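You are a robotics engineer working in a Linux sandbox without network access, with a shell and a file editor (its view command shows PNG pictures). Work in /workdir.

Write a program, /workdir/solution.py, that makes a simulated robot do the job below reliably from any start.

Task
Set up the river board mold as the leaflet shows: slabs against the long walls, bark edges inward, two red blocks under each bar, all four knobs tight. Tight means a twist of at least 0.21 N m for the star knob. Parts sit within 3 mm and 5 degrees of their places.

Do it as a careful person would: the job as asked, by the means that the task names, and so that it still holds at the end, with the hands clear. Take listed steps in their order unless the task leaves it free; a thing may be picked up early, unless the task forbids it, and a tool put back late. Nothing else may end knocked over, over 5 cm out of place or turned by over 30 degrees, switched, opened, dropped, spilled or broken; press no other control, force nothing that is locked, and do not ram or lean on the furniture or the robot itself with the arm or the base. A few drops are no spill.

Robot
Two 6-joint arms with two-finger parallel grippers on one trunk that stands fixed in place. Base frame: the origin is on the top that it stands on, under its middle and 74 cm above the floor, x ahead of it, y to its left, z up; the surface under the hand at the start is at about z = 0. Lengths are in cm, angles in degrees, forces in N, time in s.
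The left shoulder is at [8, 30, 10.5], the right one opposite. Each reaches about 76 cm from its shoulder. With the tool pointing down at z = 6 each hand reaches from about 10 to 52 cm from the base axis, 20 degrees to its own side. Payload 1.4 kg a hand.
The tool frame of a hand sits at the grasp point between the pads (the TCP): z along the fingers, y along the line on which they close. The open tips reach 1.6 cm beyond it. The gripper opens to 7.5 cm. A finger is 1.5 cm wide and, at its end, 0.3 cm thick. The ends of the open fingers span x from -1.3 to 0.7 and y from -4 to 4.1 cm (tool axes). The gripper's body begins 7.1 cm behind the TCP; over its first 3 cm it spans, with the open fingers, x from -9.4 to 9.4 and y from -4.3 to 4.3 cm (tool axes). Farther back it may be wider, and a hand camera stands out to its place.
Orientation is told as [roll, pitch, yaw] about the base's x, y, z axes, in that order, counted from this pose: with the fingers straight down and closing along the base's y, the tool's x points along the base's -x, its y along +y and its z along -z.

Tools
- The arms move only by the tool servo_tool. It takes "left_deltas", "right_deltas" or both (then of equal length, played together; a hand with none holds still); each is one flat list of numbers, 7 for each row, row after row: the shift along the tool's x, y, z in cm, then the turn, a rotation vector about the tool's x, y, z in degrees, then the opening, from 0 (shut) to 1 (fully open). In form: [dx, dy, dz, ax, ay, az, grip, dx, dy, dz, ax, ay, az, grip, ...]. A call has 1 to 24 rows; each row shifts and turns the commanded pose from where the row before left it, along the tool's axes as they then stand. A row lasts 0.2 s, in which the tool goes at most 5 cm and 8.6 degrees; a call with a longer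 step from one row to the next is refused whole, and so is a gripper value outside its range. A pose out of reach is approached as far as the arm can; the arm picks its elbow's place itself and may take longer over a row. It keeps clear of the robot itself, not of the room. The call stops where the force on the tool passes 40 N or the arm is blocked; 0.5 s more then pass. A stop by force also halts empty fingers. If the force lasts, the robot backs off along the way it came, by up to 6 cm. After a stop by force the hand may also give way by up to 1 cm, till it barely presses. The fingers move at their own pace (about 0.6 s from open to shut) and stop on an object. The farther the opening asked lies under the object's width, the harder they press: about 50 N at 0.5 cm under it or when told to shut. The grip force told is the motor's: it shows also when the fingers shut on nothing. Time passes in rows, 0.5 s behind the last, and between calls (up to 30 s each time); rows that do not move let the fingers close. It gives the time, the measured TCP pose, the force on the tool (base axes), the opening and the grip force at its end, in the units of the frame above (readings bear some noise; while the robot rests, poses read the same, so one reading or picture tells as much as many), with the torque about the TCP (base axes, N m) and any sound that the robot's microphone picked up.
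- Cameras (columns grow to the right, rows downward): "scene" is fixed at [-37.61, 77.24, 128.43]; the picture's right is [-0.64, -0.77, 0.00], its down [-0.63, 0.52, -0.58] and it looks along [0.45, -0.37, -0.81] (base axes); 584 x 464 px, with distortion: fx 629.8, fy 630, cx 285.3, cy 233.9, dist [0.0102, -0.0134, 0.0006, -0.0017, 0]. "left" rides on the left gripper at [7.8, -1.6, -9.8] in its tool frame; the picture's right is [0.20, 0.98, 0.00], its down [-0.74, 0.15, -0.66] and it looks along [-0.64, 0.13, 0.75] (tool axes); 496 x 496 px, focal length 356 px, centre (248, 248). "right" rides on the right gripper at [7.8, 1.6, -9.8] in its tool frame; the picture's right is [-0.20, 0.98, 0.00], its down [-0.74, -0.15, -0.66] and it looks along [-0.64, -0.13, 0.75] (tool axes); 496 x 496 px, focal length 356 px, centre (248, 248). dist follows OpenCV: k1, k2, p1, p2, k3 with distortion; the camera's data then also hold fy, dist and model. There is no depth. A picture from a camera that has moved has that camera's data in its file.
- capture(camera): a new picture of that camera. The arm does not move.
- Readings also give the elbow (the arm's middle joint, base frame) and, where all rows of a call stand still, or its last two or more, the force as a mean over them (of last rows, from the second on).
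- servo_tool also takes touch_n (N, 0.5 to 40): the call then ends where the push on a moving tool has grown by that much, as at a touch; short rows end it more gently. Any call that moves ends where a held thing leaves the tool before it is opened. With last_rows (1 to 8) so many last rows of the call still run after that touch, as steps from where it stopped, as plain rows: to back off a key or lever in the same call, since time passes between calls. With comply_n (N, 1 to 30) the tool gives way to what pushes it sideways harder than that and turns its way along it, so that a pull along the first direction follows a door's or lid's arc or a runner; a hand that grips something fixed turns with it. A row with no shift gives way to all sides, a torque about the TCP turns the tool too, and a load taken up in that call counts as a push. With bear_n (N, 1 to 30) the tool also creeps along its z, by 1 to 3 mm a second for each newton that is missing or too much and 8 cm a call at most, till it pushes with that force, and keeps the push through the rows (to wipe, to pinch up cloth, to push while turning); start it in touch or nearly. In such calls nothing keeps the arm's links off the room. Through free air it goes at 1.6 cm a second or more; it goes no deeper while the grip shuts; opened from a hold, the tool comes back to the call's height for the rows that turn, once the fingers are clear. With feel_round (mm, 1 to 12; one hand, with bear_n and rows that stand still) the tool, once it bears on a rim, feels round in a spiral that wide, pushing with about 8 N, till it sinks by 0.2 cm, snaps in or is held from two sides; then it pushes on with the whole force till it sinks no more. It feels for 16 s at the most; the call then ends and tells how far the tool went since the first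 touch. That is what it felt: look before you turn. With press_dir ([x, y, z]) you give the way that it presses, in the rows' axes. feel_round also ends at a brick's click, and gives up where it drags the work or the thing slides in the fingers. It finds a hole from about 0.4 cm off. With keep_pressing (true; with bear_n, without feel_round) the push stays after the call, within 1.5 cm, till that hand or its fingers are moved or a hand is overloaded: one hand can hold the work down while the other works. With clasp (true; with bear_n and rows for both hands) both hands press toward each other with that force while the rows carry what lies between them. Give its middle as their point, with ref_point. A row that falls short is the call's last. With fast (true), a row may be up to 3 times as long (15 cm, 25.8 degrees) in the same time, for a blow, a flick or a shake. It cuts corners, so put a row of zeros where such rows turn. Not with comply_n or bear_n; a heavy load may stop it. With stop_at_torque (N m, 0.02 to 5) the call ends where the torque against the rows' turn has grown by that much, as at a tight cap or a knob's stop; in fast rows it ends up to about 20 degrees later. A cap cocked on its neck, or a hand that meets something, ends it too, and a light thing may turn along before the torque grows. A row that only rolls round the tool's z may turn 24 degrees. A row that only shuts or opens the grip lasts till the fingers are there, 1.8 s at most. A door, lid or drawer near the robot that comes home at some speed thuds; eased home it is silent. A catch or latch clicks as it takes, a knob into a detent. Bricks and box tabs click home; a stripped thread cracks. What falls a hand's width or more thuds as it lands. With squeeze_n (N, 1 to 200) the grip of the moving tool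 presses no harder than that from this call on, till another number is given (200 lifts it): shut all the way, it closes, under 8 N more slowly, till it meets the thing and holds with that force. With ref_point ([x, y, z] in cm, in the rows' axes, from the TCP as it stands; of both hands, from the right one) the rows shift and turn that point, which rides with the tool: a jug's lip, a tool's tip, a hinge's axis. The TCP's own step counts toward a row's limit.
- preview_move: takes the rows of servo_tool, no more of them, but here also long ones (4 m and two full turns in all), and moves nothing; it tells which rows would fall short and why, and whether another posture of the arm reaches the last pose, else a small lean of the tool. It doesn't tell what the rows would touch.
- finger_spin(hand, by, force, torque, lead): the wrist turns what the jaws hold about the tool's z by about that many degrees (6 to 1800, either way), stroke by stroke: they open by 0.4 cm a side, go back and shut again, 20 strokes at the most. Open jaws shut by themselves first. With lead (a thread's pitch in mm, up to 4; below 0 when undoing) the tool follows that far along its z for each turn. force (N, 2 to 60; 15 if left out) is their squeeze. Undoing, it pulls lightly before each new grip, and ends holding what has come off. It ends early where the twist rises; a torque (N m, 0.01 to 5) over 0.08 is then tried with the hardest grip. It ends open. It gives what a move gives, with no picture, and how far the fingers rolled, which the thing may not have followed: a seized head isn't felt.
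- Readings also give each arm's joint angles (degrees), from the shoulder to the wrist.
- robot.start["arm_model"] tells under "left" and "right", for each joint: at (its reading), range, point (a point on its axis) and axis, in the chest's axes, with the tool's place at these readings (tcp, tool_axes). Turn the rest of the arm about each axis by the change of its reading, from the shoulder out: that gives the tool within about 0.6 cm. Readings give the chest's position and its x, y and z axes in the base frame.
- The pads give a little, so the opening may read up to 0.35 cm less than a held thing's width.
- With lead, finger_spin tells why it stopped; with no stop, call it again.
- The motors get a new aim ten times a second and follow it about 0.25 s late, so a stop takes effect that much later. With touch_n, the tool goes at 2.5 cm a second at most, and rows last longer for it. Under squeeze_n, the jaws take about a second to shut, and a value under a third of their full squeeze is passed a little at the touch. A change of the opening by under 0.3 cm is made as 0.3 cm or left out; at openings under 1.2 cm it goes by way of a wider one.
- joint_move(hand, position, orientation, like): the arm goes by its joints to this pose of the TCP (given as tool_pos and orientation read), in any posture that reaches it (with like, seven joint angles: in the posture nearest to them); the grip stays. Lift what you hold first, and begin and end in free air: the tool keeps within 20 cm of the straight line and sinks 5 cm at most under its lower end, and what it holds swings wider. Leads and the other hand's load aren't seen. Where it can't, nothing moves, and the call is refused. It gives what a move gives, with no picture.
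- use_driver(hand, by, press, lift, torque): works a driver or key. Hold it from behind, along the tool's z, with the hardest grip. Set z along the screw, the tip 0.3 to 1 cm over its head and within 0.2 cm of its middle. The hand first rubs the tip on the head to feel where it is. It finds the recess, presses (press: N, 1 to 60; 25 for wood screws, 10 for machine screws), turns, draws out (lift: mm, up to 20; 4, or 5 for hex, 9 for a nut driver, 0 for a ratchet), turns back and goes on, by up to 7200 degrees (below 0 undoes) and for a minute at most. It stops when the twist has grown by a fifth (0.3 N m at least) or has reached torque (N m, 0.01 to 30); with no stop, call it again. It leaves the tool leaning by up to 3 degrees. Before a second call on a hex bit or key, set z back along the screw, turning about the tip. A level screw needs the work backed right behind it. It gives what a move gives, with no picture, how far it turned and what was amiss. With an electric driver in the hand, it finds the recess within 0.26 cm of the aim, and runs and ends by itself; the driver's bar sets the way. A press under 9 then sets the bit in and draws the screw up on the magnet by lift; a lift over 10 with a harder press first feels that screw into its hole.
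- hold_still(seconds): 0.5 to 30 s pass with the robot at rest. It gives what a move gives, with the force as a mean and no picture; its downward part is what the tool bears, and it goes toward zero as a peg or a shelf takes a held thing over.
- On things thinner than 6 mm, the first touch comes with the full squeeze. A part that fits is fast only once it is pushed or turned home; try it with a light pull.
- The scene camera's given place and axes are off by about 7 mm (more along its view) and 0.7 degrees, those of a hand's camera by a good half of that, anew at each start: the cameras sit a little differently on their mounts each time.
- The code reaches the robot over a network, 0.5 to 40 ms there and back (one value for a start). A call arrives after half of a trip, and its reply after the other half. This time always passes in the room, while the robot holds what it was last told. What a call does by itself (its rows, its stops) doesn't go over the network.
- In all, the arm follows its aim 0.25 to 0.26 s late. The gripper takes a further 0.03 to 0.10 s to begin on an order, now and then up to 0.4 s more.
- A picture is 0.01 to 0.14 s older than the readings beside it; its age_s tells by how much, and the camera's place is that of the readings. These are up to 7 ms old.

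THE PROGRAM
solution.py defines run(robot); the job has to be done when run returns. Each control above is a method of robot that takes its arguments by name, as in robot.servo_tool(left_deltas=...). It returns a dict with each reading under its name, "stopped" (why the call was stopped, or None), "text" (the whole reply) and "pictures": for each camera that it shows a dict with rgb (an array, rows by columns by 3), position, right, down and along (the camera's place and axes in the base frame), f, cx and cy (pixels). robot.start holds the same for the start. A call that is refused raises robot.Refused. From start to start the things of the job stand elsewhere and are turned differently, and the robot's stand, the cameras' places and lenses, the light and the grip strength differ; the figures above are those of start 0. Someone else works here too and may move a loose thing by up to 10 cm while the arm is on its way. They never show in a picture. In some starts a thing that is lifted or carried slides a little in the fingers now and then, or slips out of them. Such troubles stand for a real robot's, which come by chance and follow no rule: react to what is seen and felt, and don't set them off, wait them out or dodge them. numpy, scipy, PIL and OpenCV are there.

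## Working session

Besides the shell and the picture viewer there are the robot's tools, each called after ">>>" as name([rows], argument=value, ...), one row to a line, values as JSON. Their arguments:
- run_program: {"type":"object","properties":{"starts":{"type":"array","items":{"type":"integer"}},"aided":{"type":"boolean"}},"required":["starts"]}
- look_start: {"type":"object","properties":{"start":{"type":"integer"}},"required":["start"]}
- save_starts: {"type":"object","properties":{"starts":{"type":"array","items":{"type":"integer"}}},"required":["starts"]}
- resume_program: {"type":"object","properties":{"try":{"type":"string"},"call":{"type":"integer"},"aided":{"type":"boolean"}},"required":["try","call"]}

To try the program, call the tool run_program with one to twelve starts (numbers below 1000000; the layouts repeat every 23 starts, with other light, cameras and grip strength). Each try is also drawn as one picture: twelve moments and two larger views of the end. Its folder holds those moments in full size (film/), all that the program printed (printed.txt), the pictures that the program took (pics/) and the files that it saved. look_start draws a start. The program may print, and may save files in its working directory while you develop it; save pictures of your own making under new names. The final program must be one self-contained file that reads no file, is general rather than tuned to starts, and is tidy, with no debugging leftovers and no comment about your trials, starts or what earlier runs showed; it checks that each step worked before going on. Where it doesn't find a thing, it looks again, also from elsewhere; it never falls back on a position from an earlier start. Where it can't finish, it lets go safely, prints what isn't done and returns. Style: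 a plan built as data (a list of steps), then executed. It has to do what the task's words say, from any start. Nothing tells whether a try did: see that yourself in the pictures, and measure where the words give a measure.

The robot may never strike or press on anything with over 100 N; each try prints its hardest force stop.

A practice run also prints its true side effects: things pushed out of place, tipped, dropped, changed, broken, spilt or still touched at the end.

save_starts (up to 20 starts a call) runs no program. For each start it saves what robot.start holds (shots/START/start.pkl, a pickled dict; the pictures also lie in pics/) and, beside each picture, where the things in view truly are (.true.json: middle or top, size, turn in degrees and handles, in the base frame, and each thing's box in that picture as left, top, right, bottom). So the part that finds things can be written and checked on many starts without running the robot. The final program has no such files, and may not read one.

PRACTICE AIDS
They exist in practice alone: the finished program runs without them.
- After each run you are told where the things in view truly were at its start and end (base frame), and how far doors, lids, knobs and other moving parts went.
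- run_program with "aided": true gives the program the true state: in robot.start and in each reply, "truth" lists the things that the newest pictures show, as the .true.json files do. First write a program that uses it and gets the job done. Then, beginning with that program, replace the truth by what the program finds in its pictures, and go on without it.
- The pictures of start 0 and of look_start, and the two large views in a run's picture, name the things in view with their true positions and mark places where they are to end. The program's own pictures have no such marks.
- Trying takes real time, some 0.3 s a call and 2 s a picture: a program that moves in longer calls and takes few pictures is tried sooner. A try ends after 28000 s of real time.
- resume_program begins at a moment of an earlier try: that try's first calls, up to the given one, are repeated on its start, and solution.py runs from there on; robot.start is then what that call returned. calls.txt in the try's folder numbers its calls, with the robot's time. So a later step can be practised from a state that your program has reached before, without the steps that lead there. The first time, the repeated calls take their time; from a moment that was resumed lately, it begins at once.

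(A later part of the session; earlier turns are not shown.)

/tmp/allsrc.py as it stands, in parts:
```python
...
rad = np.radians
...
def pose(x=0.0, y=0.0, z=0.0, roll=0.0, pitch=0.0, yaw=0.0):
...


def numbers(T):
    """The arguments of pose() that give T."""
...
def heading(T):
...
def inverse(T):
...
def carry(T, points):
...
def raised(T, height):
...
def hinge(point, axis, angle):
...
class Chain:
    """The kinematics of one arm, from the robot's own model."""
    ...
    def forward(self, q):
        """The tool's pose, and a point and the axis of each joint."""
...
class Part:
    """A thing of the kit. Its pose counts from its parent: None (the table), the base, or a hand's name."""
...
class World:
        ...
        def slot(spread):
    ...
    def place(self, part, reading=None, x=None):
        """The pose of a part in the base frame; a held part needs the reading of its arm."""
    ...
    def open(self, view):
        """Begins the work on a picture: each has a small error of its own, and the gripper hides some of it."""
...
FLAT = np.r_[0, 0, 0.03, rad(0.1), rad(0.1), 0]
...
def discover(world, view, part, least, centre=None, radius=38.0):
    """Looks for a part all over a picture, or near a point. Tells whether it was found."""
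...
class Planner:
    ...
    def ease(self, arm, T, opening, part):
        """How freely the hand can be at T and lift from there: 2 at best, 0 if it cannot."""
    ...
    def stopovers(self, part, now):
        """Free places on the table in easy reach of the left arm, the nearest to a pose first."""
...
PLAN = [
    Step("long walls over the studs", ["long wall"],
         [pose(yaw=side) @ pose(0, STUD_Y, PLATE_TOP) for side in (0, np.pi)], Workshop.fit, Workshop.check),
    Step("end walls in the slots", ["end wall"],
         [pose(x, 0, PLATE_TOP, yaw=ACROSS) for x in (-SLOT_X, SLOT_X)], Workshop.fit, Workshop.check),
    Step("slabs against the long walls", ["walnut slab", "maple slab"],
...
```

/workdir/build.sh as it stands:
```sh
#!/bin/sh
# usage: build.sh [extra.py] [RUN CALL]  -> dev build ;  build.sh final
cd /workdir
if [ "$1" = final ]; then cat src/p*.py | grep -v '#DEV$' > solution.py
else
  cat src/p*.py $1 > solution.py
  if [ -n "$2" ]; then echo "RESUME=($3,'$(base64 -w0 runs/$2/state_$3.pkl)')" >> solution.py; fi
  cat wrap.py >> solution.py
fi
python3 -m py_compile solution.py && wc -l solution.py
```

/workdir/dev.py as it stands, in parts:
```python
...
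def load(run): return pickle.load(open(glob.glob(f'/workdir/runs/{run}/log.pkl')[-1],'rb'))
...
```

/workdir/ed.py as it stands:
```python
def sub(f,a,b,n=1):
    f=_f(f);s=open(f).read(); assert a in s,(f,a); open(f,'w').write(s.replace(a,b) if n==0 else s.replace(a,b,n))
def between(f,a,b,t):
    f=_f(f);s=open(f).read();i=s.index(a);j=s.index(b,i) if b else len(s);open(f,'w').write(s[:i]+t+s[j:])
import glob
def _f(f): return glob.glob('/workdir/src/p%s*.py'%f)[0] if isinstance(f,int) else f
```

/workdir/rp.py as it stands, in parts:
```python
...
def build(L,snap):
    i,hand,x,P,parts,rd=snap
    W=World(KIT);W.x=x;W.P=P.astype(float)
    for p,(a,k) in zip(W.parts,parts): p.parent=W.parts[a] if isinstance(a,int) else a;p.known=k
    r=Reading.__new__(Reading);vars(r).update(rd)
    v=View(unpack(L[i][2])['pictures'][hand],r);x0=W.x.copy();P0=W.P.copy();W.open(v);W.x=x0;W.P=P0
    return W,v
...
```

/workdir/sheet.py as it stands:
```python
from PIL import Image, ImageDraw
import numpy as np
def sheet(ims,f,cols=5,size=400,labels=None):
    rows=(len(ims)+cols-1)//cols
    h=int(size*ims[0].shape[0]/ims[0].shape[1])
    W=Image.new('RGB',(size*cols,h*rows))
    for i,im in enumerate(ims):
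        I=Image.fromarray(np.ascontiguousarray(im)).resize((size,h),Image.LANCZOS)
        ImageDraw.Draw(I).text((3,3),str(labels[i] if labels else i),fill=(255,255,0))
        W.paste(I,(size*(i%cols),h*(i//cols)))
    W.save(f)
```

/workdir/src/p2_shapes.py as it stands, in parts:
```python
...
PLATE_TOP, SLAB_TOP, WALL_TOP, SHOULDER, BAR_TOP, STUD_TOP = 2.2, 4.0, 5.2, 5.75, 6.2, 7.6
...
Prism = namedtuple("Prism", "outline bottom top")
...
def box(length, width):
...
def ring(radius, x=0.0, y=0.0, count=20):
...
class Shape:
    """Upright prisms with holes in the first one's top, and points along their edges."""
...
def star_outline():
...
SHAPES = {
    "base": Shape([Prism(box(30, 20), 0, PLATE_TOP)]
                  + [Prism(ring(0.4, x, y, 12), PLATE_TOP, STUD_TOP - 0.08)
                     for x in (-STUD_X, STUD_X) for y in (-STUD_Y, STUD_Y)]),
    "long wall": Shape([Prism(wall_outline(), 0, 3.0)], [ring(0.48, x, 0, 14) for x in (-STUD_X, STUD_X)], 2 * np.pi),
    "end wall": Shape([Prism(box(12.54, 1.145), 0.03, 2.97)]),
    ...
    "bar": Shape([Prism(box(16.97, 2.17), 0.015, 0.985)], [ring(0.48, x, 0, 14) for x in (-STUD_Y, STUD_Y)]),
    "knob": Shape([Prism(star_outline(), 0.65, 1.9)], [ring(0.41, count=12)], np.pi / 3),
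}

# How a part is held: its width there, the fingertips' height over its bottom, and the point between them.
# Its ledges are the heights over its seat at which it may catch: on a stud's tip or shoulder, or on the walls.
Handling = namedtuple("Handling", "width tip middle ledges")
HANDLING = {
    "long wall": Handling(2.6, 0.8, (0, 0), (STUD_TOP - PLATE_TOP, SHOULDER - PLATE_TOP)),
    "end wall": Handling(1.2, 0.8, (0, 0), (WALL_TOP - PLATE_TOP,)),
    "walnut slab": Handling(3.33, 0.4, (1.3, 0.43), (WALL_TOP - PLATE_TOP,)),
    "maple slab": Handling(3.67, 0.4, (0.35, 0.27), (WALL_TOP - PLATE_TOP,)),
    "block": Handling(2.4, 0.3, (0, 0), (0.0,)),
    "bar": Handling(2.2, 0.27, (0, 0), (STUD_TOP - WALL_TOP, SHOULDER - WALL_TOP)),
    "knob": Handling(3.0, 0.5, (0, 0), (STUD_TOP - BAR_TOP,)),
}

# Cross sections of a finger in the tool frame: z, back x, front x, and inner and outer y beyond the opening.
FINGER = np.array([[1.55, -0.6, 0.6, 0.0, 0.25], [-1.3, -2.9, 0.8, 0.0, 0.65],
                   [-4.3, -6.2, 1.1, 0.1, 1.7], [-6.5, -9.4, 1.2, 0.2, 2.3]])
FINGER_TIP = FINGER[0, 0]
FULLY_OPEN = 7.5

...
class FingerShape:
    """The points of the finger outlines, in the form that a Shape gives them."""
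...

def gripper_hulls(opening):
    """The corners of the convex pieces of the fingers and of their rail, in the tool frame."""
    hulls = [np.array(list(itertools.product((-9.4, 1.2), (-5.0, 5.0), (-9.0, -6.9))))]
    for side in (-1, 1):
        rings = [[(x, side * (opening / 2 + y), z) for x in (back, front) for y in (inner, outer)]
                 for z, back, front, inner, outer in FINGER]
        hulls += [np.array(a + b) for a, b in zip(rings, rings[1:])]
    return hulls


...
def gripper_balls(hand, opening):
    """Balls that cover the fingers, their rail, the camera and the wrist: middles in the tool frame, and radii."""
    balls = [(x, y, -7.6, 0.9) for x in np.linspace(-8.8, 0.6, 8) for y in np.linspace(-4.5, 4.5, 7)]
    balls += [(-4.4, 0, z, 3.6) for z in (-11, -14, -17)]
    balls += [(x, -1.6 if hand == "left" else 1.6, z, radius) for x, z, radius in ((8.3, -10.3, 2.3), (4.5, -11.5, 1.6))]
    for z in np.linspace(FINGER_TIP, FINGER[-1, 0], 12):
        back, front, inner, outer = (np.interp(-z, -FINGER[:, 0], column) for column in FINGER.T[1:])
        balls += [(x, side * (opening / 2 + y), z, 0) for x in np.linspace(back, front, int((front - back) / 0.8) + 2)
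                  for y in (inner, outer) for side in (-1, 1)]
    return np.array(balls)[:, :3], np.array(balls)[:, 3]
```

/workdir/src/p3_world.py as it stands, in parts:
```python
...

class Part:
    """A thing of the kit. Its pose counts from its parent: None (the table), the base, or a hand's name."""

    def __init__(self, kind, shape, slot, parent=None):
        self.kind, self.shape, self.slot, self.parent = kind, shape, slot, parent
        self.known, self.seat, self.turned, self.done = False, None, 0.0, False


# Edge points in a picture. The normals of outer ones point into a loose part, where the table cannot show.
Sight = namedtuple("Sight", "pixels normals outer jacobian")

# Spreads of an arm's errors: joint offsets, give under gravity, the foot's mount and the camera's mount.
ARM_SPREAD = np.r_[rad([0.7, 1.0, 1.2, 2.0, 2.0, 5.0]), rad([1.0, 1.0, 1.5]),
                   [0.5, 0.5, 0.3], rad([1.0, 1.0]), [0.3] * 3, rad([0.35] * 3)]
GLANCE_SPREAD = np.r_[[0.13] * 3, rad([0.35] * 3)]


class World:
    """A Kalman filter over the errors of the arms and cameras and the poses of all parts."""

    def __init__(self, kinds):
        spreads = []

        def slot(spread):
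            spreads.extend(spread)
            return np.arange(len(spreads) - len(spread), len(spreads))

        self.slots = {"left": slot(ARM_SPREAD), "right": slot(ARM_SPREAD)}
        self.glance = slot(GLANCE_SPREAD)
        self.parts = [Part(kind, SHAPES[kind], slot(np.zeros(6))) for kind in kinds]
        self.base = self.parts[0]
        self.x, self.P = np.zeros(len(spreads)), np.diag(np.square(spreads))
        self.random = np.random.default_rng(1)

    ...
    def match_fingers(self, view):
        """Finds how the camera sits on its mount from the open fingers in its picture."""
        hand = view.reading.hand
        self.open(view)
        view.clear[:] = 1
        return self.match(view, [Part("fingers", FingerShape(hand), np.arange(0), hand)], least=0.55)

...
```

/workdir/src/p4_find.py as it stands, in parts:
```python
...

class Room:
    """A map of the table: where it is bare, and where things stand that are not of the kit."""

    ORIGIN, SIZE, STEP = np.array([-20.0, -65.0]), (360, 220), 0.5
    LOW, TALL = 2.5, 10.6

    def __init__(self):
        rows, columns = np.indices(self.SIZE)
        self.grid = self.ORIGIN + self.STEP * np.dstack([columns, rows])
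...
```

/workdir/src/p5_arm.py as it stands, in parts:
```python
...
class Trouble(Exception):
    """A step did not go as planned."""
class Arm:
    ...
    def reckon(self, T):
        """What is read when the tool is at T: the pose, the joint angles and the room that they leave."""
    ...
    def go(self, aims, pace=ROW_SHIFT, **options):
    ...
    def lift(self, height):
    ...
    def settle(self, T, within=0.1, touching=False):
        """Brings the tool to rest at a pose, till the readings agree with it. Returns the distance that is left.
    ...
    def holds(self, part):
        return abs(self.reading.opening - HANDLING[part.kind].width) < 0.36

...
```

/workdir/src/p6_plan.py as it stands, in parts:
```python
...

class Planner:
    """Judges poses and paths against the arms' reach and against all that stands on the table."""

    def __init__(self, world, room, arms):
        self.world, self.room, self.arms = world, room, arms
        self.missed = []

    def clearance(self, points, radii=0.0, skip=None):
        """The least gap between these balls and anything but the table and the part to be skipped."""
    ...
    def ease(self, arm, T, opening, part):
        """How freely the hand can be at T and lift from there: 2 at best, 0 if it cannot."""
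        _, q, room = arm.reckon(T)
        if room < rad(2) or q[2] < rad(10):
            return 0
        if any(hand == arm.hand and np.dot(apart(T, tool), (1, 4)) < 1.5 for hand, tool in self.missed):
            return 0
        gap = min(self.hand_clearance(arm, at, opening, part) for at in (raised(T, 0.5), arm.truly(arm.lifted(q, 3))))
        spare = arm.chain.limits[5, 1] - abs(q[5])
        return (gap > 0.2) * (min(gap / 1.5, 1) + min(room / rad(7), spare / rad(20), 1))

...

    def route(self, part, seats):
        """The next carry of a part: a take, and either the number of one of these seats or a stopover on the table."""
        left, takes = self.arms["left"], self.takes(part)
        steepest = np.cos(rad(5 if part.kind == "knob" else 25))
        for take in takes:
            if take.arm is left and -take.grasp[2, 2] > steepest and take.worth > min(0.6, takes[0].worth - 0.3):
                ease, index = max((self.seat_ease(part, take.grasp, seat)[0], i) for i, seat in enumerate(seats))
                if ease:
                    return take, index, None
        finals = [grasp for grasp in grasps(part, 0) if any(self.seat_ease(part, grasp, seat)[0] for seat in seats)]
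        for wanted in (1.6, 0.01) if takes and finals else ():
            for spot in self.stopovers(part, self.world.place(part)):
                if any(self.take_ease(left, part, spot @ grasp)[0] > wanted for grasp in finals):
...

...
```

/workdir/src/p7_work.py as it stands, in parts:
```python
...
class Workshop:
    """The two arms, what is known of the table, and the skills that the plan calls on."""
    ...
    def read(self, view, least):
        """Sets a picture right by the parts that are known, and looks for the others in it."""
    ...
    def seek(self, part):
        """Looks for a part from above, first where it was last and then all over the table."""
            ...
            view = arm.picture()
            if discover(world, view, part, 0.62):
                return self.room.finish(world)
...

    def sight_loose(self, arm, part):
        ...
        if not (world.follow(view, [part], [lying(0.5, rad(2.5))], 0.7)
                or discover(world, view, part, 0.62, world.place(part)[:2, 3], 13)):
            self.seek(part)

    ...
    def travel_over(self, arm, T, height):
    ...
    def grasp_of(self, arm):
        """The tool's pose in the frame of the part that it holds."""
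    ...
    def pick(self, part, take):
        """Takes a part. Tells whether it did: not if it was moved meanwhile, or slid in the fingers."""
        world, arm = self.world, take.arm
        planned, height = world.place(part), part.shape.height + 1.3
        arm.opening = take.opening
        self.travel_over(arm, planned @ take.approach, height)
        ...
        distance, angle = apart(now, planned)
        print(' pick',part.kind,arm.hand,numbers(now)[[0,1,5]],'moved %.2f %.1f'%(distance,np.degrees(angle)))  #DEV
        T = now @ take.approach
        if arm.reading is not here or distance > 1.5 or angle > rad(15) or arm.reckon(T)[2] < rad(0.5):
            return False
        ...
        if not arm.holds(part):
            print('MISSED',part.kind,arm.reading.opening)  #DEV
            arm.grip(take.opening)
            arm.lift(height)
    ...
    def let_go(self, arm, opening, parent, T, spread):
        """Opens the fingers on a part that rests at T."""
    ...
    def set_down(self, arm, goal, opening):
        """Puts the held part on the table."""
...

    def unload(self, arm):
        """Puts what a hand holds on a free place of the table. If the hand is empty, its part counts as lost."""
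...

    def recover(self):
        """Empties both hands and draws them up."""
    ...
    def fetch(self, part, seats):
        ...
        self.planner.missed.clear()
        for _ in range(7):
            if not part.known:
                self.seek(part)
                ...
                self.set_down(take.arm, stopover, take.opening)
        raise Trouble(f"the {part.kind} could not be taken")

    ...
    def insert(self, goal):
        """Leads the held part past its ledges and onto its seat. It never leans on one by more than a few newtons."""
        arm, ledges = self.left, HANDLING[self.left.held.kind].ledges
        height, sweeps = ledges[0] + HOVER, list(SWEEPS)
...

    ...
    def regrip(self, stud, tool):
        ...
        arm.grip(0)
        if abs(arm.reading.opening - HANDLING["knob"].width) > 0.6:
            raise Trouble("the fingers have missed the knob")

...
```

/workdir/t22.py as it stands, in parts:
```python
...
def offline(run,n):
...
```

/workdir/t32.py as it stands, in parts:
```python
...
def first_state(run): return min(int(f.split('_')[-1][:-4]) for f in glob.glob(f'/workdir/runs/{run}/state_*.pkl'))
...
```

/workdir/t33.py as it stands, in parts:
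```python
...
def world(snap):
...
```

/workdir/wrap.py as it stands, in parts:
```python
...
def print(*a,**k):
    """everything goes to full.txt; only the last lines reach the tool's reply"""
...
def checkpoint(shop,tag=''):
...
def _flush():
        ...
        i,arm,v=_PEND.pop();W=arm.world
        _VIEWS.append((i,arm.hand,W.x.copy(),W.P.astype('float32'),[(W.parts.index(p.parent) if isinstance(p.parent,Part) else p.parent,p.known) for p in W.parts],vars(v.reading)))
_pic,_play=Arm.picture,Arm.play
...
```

```bash
cd /workdir && python3 - <<'E'
from dev import *
st=pickle.load(open('shots/0/start.pkl','rb'));C=Chain(st,'left')
print(np.degrees(C.limits));T,p,a=C.forward(C.home);print(carry(inverse(T),p));print(a@T[:3,:3])
E
grep -n "HANDLING\[" src/*.py | wc -l; grep -n "\.kind" src/p[3-8]*.py | grep -v 'HANDLING\|f"\|#DEV' | cut -c1-160
```

```text
[[-148.  173.]
 [ -88.  118.]
 [   2.  175.]
 [ -88.   88.]
 [   2.  178.]
 [-118.  118.]]
[[ 33.6    0.55   6.68]
 [ 31.63   0.49   2.58]
 [ 20.69   0.16 -21.44]
 [ -4.41  -0.08 -24.02]
 [ -8.35  -0.04 -16.63]
 [ -4.41  -0.01 -13.09]]
[[-0.01  0.01  1.  ]
 [-0.01  1.   -0.01]
 [-0.01  1.   -0.01]
 [-0.01  1.   -0.01]
 [-1.   -0.01 -0.  ]
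 [ 0.    0.   -1.  ]]
13
src/p3_world.py:75:        self.kind, self.shape, self.slot, self.parent = kind, shape, slot, parent
src/p4_find.py:51:    filled = view.sample(view.colours[part.kind], top) * (1 - table)
src/p4_find.py:74:    spread = lying(0.6, rad(10 if part.kind == "knob" else 2.5))
src/p6_plan.py:114:        for rolls in ([0], rad([-12, 12]), rad([-22, 22])) if part.kind == "end wall" else ([0],):
src/p6_plan.py:127:        steepest = np.cos(rad(5 if part.kind == "knob" else 25))
src/p7_work.py:82:            if not part.known and part.kind not in absent and not discover(world, view, part, least):
src/p7_work.py:83:                absent.add(part.kind)
src/p7_work.py:382:        flat = part.kind == "block" or "slab" in part.kind
src/p7_work.py:394:        if np.linalg.norm(shift[:2]) > (0.2 if part.kind == "block" else 0.3) or miss[2] > 0.35:
src/p8_run.py:27:    parts = [part for part in shop.world.parts if part.kind in step.kinds]
```

View /workdir/runs/028_start45/film.png

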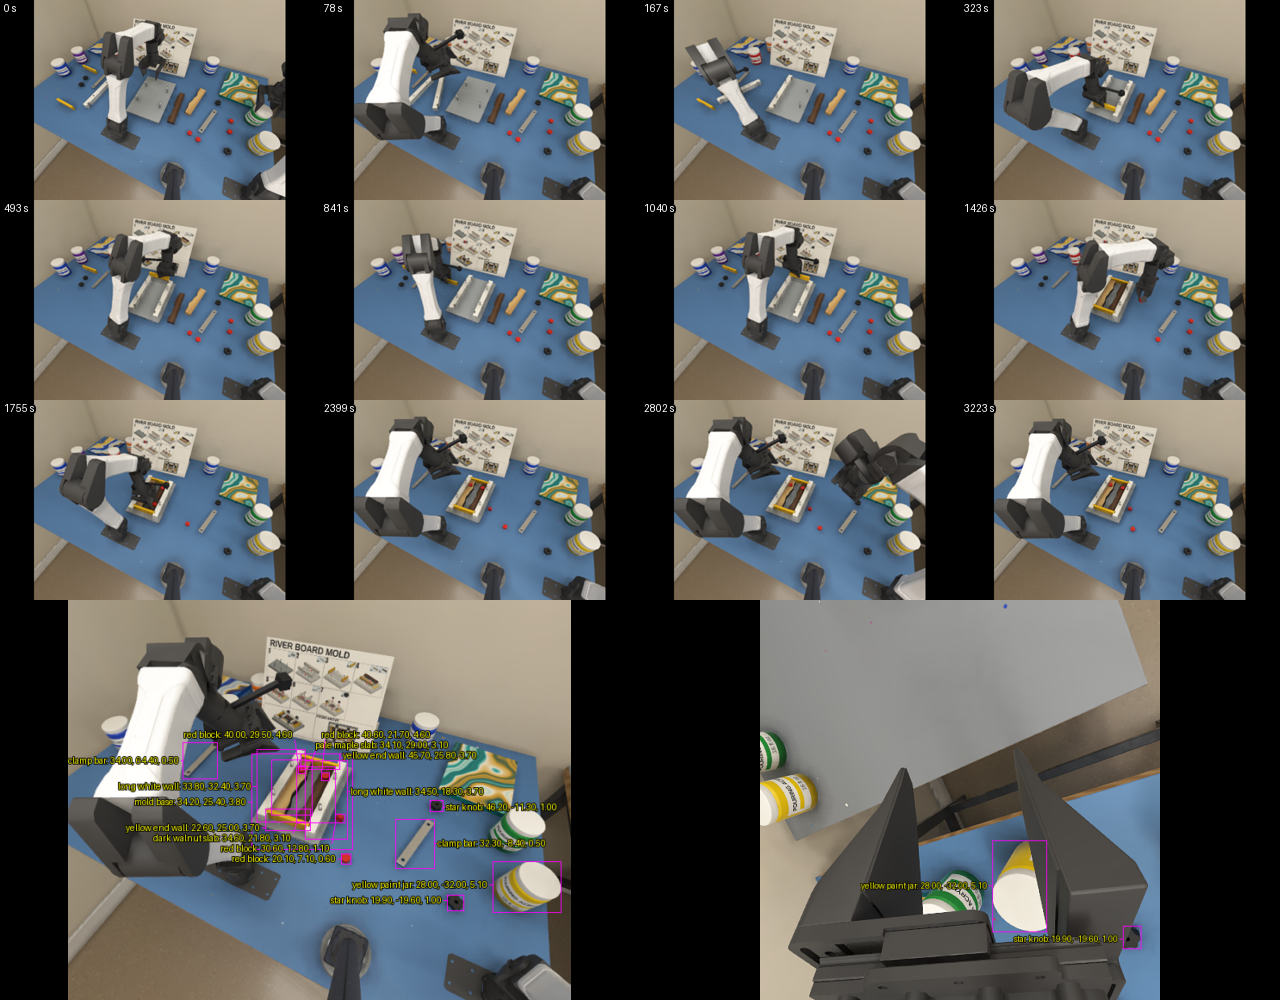

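```bash
cd /workdir && cat > e7.py <<'E'
from ed import *
import re,glob
sub(2,'''    "knob": Shape([Prism(star_outline(), 0.65, 1.9)], [ring(0.41, count=12)], np.pi / 3),
''','''    "knob": Shape([Prism(star_outline(), 0.65, 1.9)], [ring(0.41, count=12)], np.pi / 3),
    "fallen long wall": Shape([Prism(box(27, 3.0), 0, 2.6)]),
    "fallen end wall": Shape([Prism(box(12.54, 2.94), 0.03, 1.17)]),
''')
sub(2,'''    "knob": Handling(3.0, 0.5, (0, 0), (STUD_TOP - BAR_TOP,)),
}
''','''    "knob": Handling(3.0, 0.5, (0, 0), (STUD_TOP - BAR_TOP,)),
    "fallen long wall": Handling(3.0, 1.5, (0, 0), ()),
    "fallen end wall": Handling(3.0, 0.8, (0, 0), ()),
}

# How far a part that lies on its side has to be tipped to fall upright.
TIPPING = {"fallen long wall": rad(62), "fallen end wall": rad(73)}
''')
sub(2,'for z in (-11, -14, -17)]','for z in (-11, -14, -17, -20, -23)]')
between(3,'class Part:','# Edge points in a picture','''class Part:
    """A thing of the kit. Its pose counts from its parent: None (the table), the base, or a hand's name.

    Its form is its kind while it stands upright.
    """

    def __init__(self, kind, slot, parent=None):
        self.kind, self.form, self.slot, self.parent = kind, kind, slot, parent
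        self.forms = [form for form in (kind, "fallen " + kind) if form in SHAPES]
        self.known, self.seat, self.turned, self.done = False, None, 0.0, False

    @property
    def shape(self):
        return SHAPES[self.form]

    @property
    def handling(self):
        return HANDLING[self.form]


''')
sub(3,'Part(kind, SHAPES[kind], slot(np.zeros(6)))','Part(kind, slot(np.zeros(6)))')
sub(3,'Part("fingers", FingerShape(hand), np.arange(0), hand)','Part(hand + " fingers", np.arange(0), hand)')
sub(2,'''def gripper_hulls(''','''SHAPES.update({hand + " fingers": FingerShape(hand) for hand in ("left", "right")})


def gripper_hulls(''')
for f in glob.glob('src/p[4-8]*.py'):
    s=open(f).read();s=s.replace('HANDLING[part.kind]','part.handling').replace('HANDLING[self.left.held.kind]','self.left.held.handling');open(f,'w').write(s)
sub(7,'HANDLING["knob"].width) > 0.6','HANDLING["knob"].width) > 0.6')
sub(6,'if part.kind == "end wall" else ([0],):','if part.form == "end wall" else ([0],):')
sub(4,'''class Room:''','''def rediscover(world, view, part, centre=None, radius=38.0):
    """Like discover, for a part that may have fallen over."""
    before = part.form
    for part.form in part.forms:
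        if discover(world, view, part, 0.62, centre, radius):
            return True
    part.form = before
    return False


class Room:''')
sub(7,'if discover(world, view, part, 0.62):','if rediscover(world, view, part):')
sub(7,'or discover(world, view, part, 0.62, world.place(part)[:2, 3], 13)):','or rediscover(world, view, part, world.place(part)[:2, 3], 13)):')
sub(6,'''    def route(self, part, seats):''','''    def tumble(self, part):
        """A take of a part that lies on its side, and a pose on the table from which it falls upright."""
        half, takes = part.shape.high[1], self.takes(part)
        tips = [pose(y=-side * half) @ hinge(np.array([0, side * half, 0]), np.eye(3)[0], -side * TIPPING[part.form])
                for side in (-1, 1)]
        for wanted in (1.7, 0.6) if takes else ():
            for spot, take, tip in itertools.product(self.stopovers(part, self.world.place(part)), takes[:2], tips):
                T = spot @ tip @ take.grasp
                if all(self.ease(take.arm, at, part.handling.width + 0.5, part) > wanted for at in (T, drawn_back(T))):
                    return take, spot @ tip
        raise Trouble(f"no way to stand the {part.kind} up was found")

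    def route(self, part, seats):''')
sub(6,'''class Planner:''','''def drawn_back(T):
    """A leaning tool's pose, drawn back along the table."""
    return pose(*-3.5 * T[:2, 2]) @ T


class Planner:''')
sub(7,'''        planned, height = world.place(part), part.shape.height + 1.3
''','''        planned, form, height = world.place(part), part.form, part.shape.height + 1.3
''')
sub(7,'if arm.reading is not here or distance > 1.5','if arm.reading is not here or part.form != form or distance > 1.5')
sub(7,'''            print('MISSED',part.kind,arm.reading.opening)  #DEV
''','''            print('MISSED',part.form,arm.reading.opening)  #DEV
            if arm.opening == 0:
                part.form = min(part.forms, key=lambda form: abs(HANDLING[form].width - arm.reading.opening))
''')
sub(7,'''    def unload(self, arm):''','''    def stand_up(self, part):
        """Tips a fallen part over its edge, on a free place, and draws the fingers out from under it."""
        take, goal = self.planner.tumble(part)
        if self.pick(part, take):
            arm, T = take.arm, goal @ self.grasp_of(take.arm)
            self.travel_over(arm, T, 2.0)
            arm.settle(raised(T, 0.8), within=0.3)
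            arm.settle(raised(T, -0.15), within=0.3, touching=True)
            print(' tipped',numbers(inverse(goal)@self.world.place(part,arm.reading)),np.degrees(arm.reading.q),arm.reading.force)  #DEV
            self.let_go(arm, arm.reading.opening + 0.5, None, pose(*goal[:2, 3], yaw=heading(goal)), FLAT)
            arm.go([drawn_back(arm.aim)], pace=0.25)
            arm.lift(5.0)
            part.known = False

    def unload(self, arm):''')
between(7,'        for _ in range(7):\n            if not part.known:','        raise Trouble(f"the {part.kind} could not','''        for _ in range(9):
            if not part.known:
                self.seek(part)
            if part.form != part.kind:
                self.stand_up(part)
                continue
            take, seat, stopover = self.planner.route(part, seats)
            if self.pick(part, take):
                if seat is not None:
                    return seat
                self.set_down(take.arm, stopover, take.opening)
''')
sub(7,"print(' pick',part.kind,arm.hand","print(' pick',part.form,arm.hand")
sub('wrap.py',"(W.parts.index(p.parent) if isinstance(p.parent,Part) else p.parent,p.known)","(W.parts.index(p.parent) if isinstance(p.parent,Part) else p.parent,p.known and p.form)")
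sub('rp.py',"p.known=k\n","p.known=bool(k);p.form=k if isinstance(k,str) else p.kind\n")
E
python3 e7.py && cat > x8.py <<'E'
# deliberately tip one long wall and one end wall, then seat all walls
del PLAN[2:]
def _tip(shop,part,angle):
    TIPPING[part.kind]=rad(angle);shop.stand_up(part);print('TIPPED',part.kind);checkpoint(shop)
_survey=Workshop.survey
def _s(shop):
    _survey(shop)
    for kind,angle in(('long wall',55),('end wall',40)):
        part=min((p for p in shop.world.parts if p.kind==kind),key=shop.remoteness)
        try: _tip(shop,part,angle);shop.seek(part);print('seen as',part.form)
        except Trouble as t: print('tip failed',t);shop.recover()
Workshop.survey=_s
_su=Workshop.stand_up
def _su2(shop,part): print('stand up',part.form);_su(shop,part)
Workshop.stand_up=_su2
E
./build.sh x8.py && cat > t41.py <<'E'
from t32 import *
for run in sys.argv[1:]:
    S=offline(run,first_state(run));P=S.planner
    for p in S.world.parts:
        if len(p.forms)>1 and p.known:
            p.form=p.forms[1];t=time.time()
            try:
                take,goal=P.tumble(p);T=goal@take.grasp;print(run,p.form,take.arm.hand,numbers(S.world.place(p))[:2],numbers(goal)[:2],np.degrees(take.arm.reckon(T)[1]).round(),'%.0fs'%(time.time()-t))
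            except Trouble as e: print(run,e,'%.0fs'%(time.time()-t))
            p.form=p.kind
E
python3 t41.py 028_start41 028_start43 028_start45 028_start23 027_start3
```

```text
1779 solution.py
028_start41 fallen long wall left [31.64 44.7 ] [ 8.85 63.14] [-53.  23. 122.  30. 150.  -6.] 2s
028_start41 fallen long wall left [33.19 51.76] [13.91 70.4 ] [-55.  54.  69.  76. 149.  16.] 2s
028_start41 fallen end wall left [35.68 67.78] [13.29 62.41] [-111.   21.  140.   -9.   17.   24.] 1s
028_start41 fallen end wall left [ 6.17 47.85] [14.17 53.71] [-111.   34.  119.   69.   20.  -50.] 1s
028_start43 fallen long wall left [35.78 51.86] [15.66 57.54] [-103.   34.  106.   66.   30.  -26.] 1s
028_start43 fallen long wall left [34.56 56.76] [18.5 56.5] [-99.  27. 117.  51.  28. -13.] 1s
028_start43 no way to stand the end wall up was found 0s
028_start43 no way to stand the end wall up was found 0s
028_start45 fallen long wall left [30.15 46.23] [18.56 52.37] [-17. -13. 168. -10. 144. -42.] 3s
028_start45 fallen long wall left [26.03 57.02] [11.42 58.75] [-47.  32. 111.  61. 149.  25.] 1s
028_start45 fallen end wall left [ 9.02 68.93] [14.95 70.1 ] [-103.   51.   82.   60.   17.  -18.] 1s
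028_start45 no way to stand the end wall up was found 4s
028_start23 fallen long wall left [40.22 49.11] [19.35 68.97] [-95.  49.  76.  66.  32. -22.] 1s
028_start23 fallen long wall left [38.51 56.08] [19.35 69.  ] [-95.  47.  80.  61.  31. -19.] 1s
028_start23 fallen end wall left [12.56 54.57] [15.25 57.88] [-111.   12.  167.  -51.   31.   46.] 1s
028_start23 fallen end wall left [41.22 71.88] [ 6.41 71.05] [-116.   40.  100.   28.   19.   -4.] 2s
027_start3 no way to stand the long wall up was found 1s
027_start3 no way to stand the long wall up was found 1s
027_start3 fallen end wall left [15.48 65.9 ] [14.07 66.37] [-107.   29.  123.    3.   21.   23.] 2s
027_start3 fallen end wall left [35.83 69.6 ] [11.59 54.61] [-125.    5.  163.  -19.   20.   24.] 1s
```

```bash
cd /workdir && python3 - <<'E'
from ed import *
sub(6,'if room < rad(2) or q[2] < rad(10):','if room < rad(2) or not rad(10) < q[2] < rad(148):')
E
./build.sh x8.py
```

```text
1779 solution.py
```

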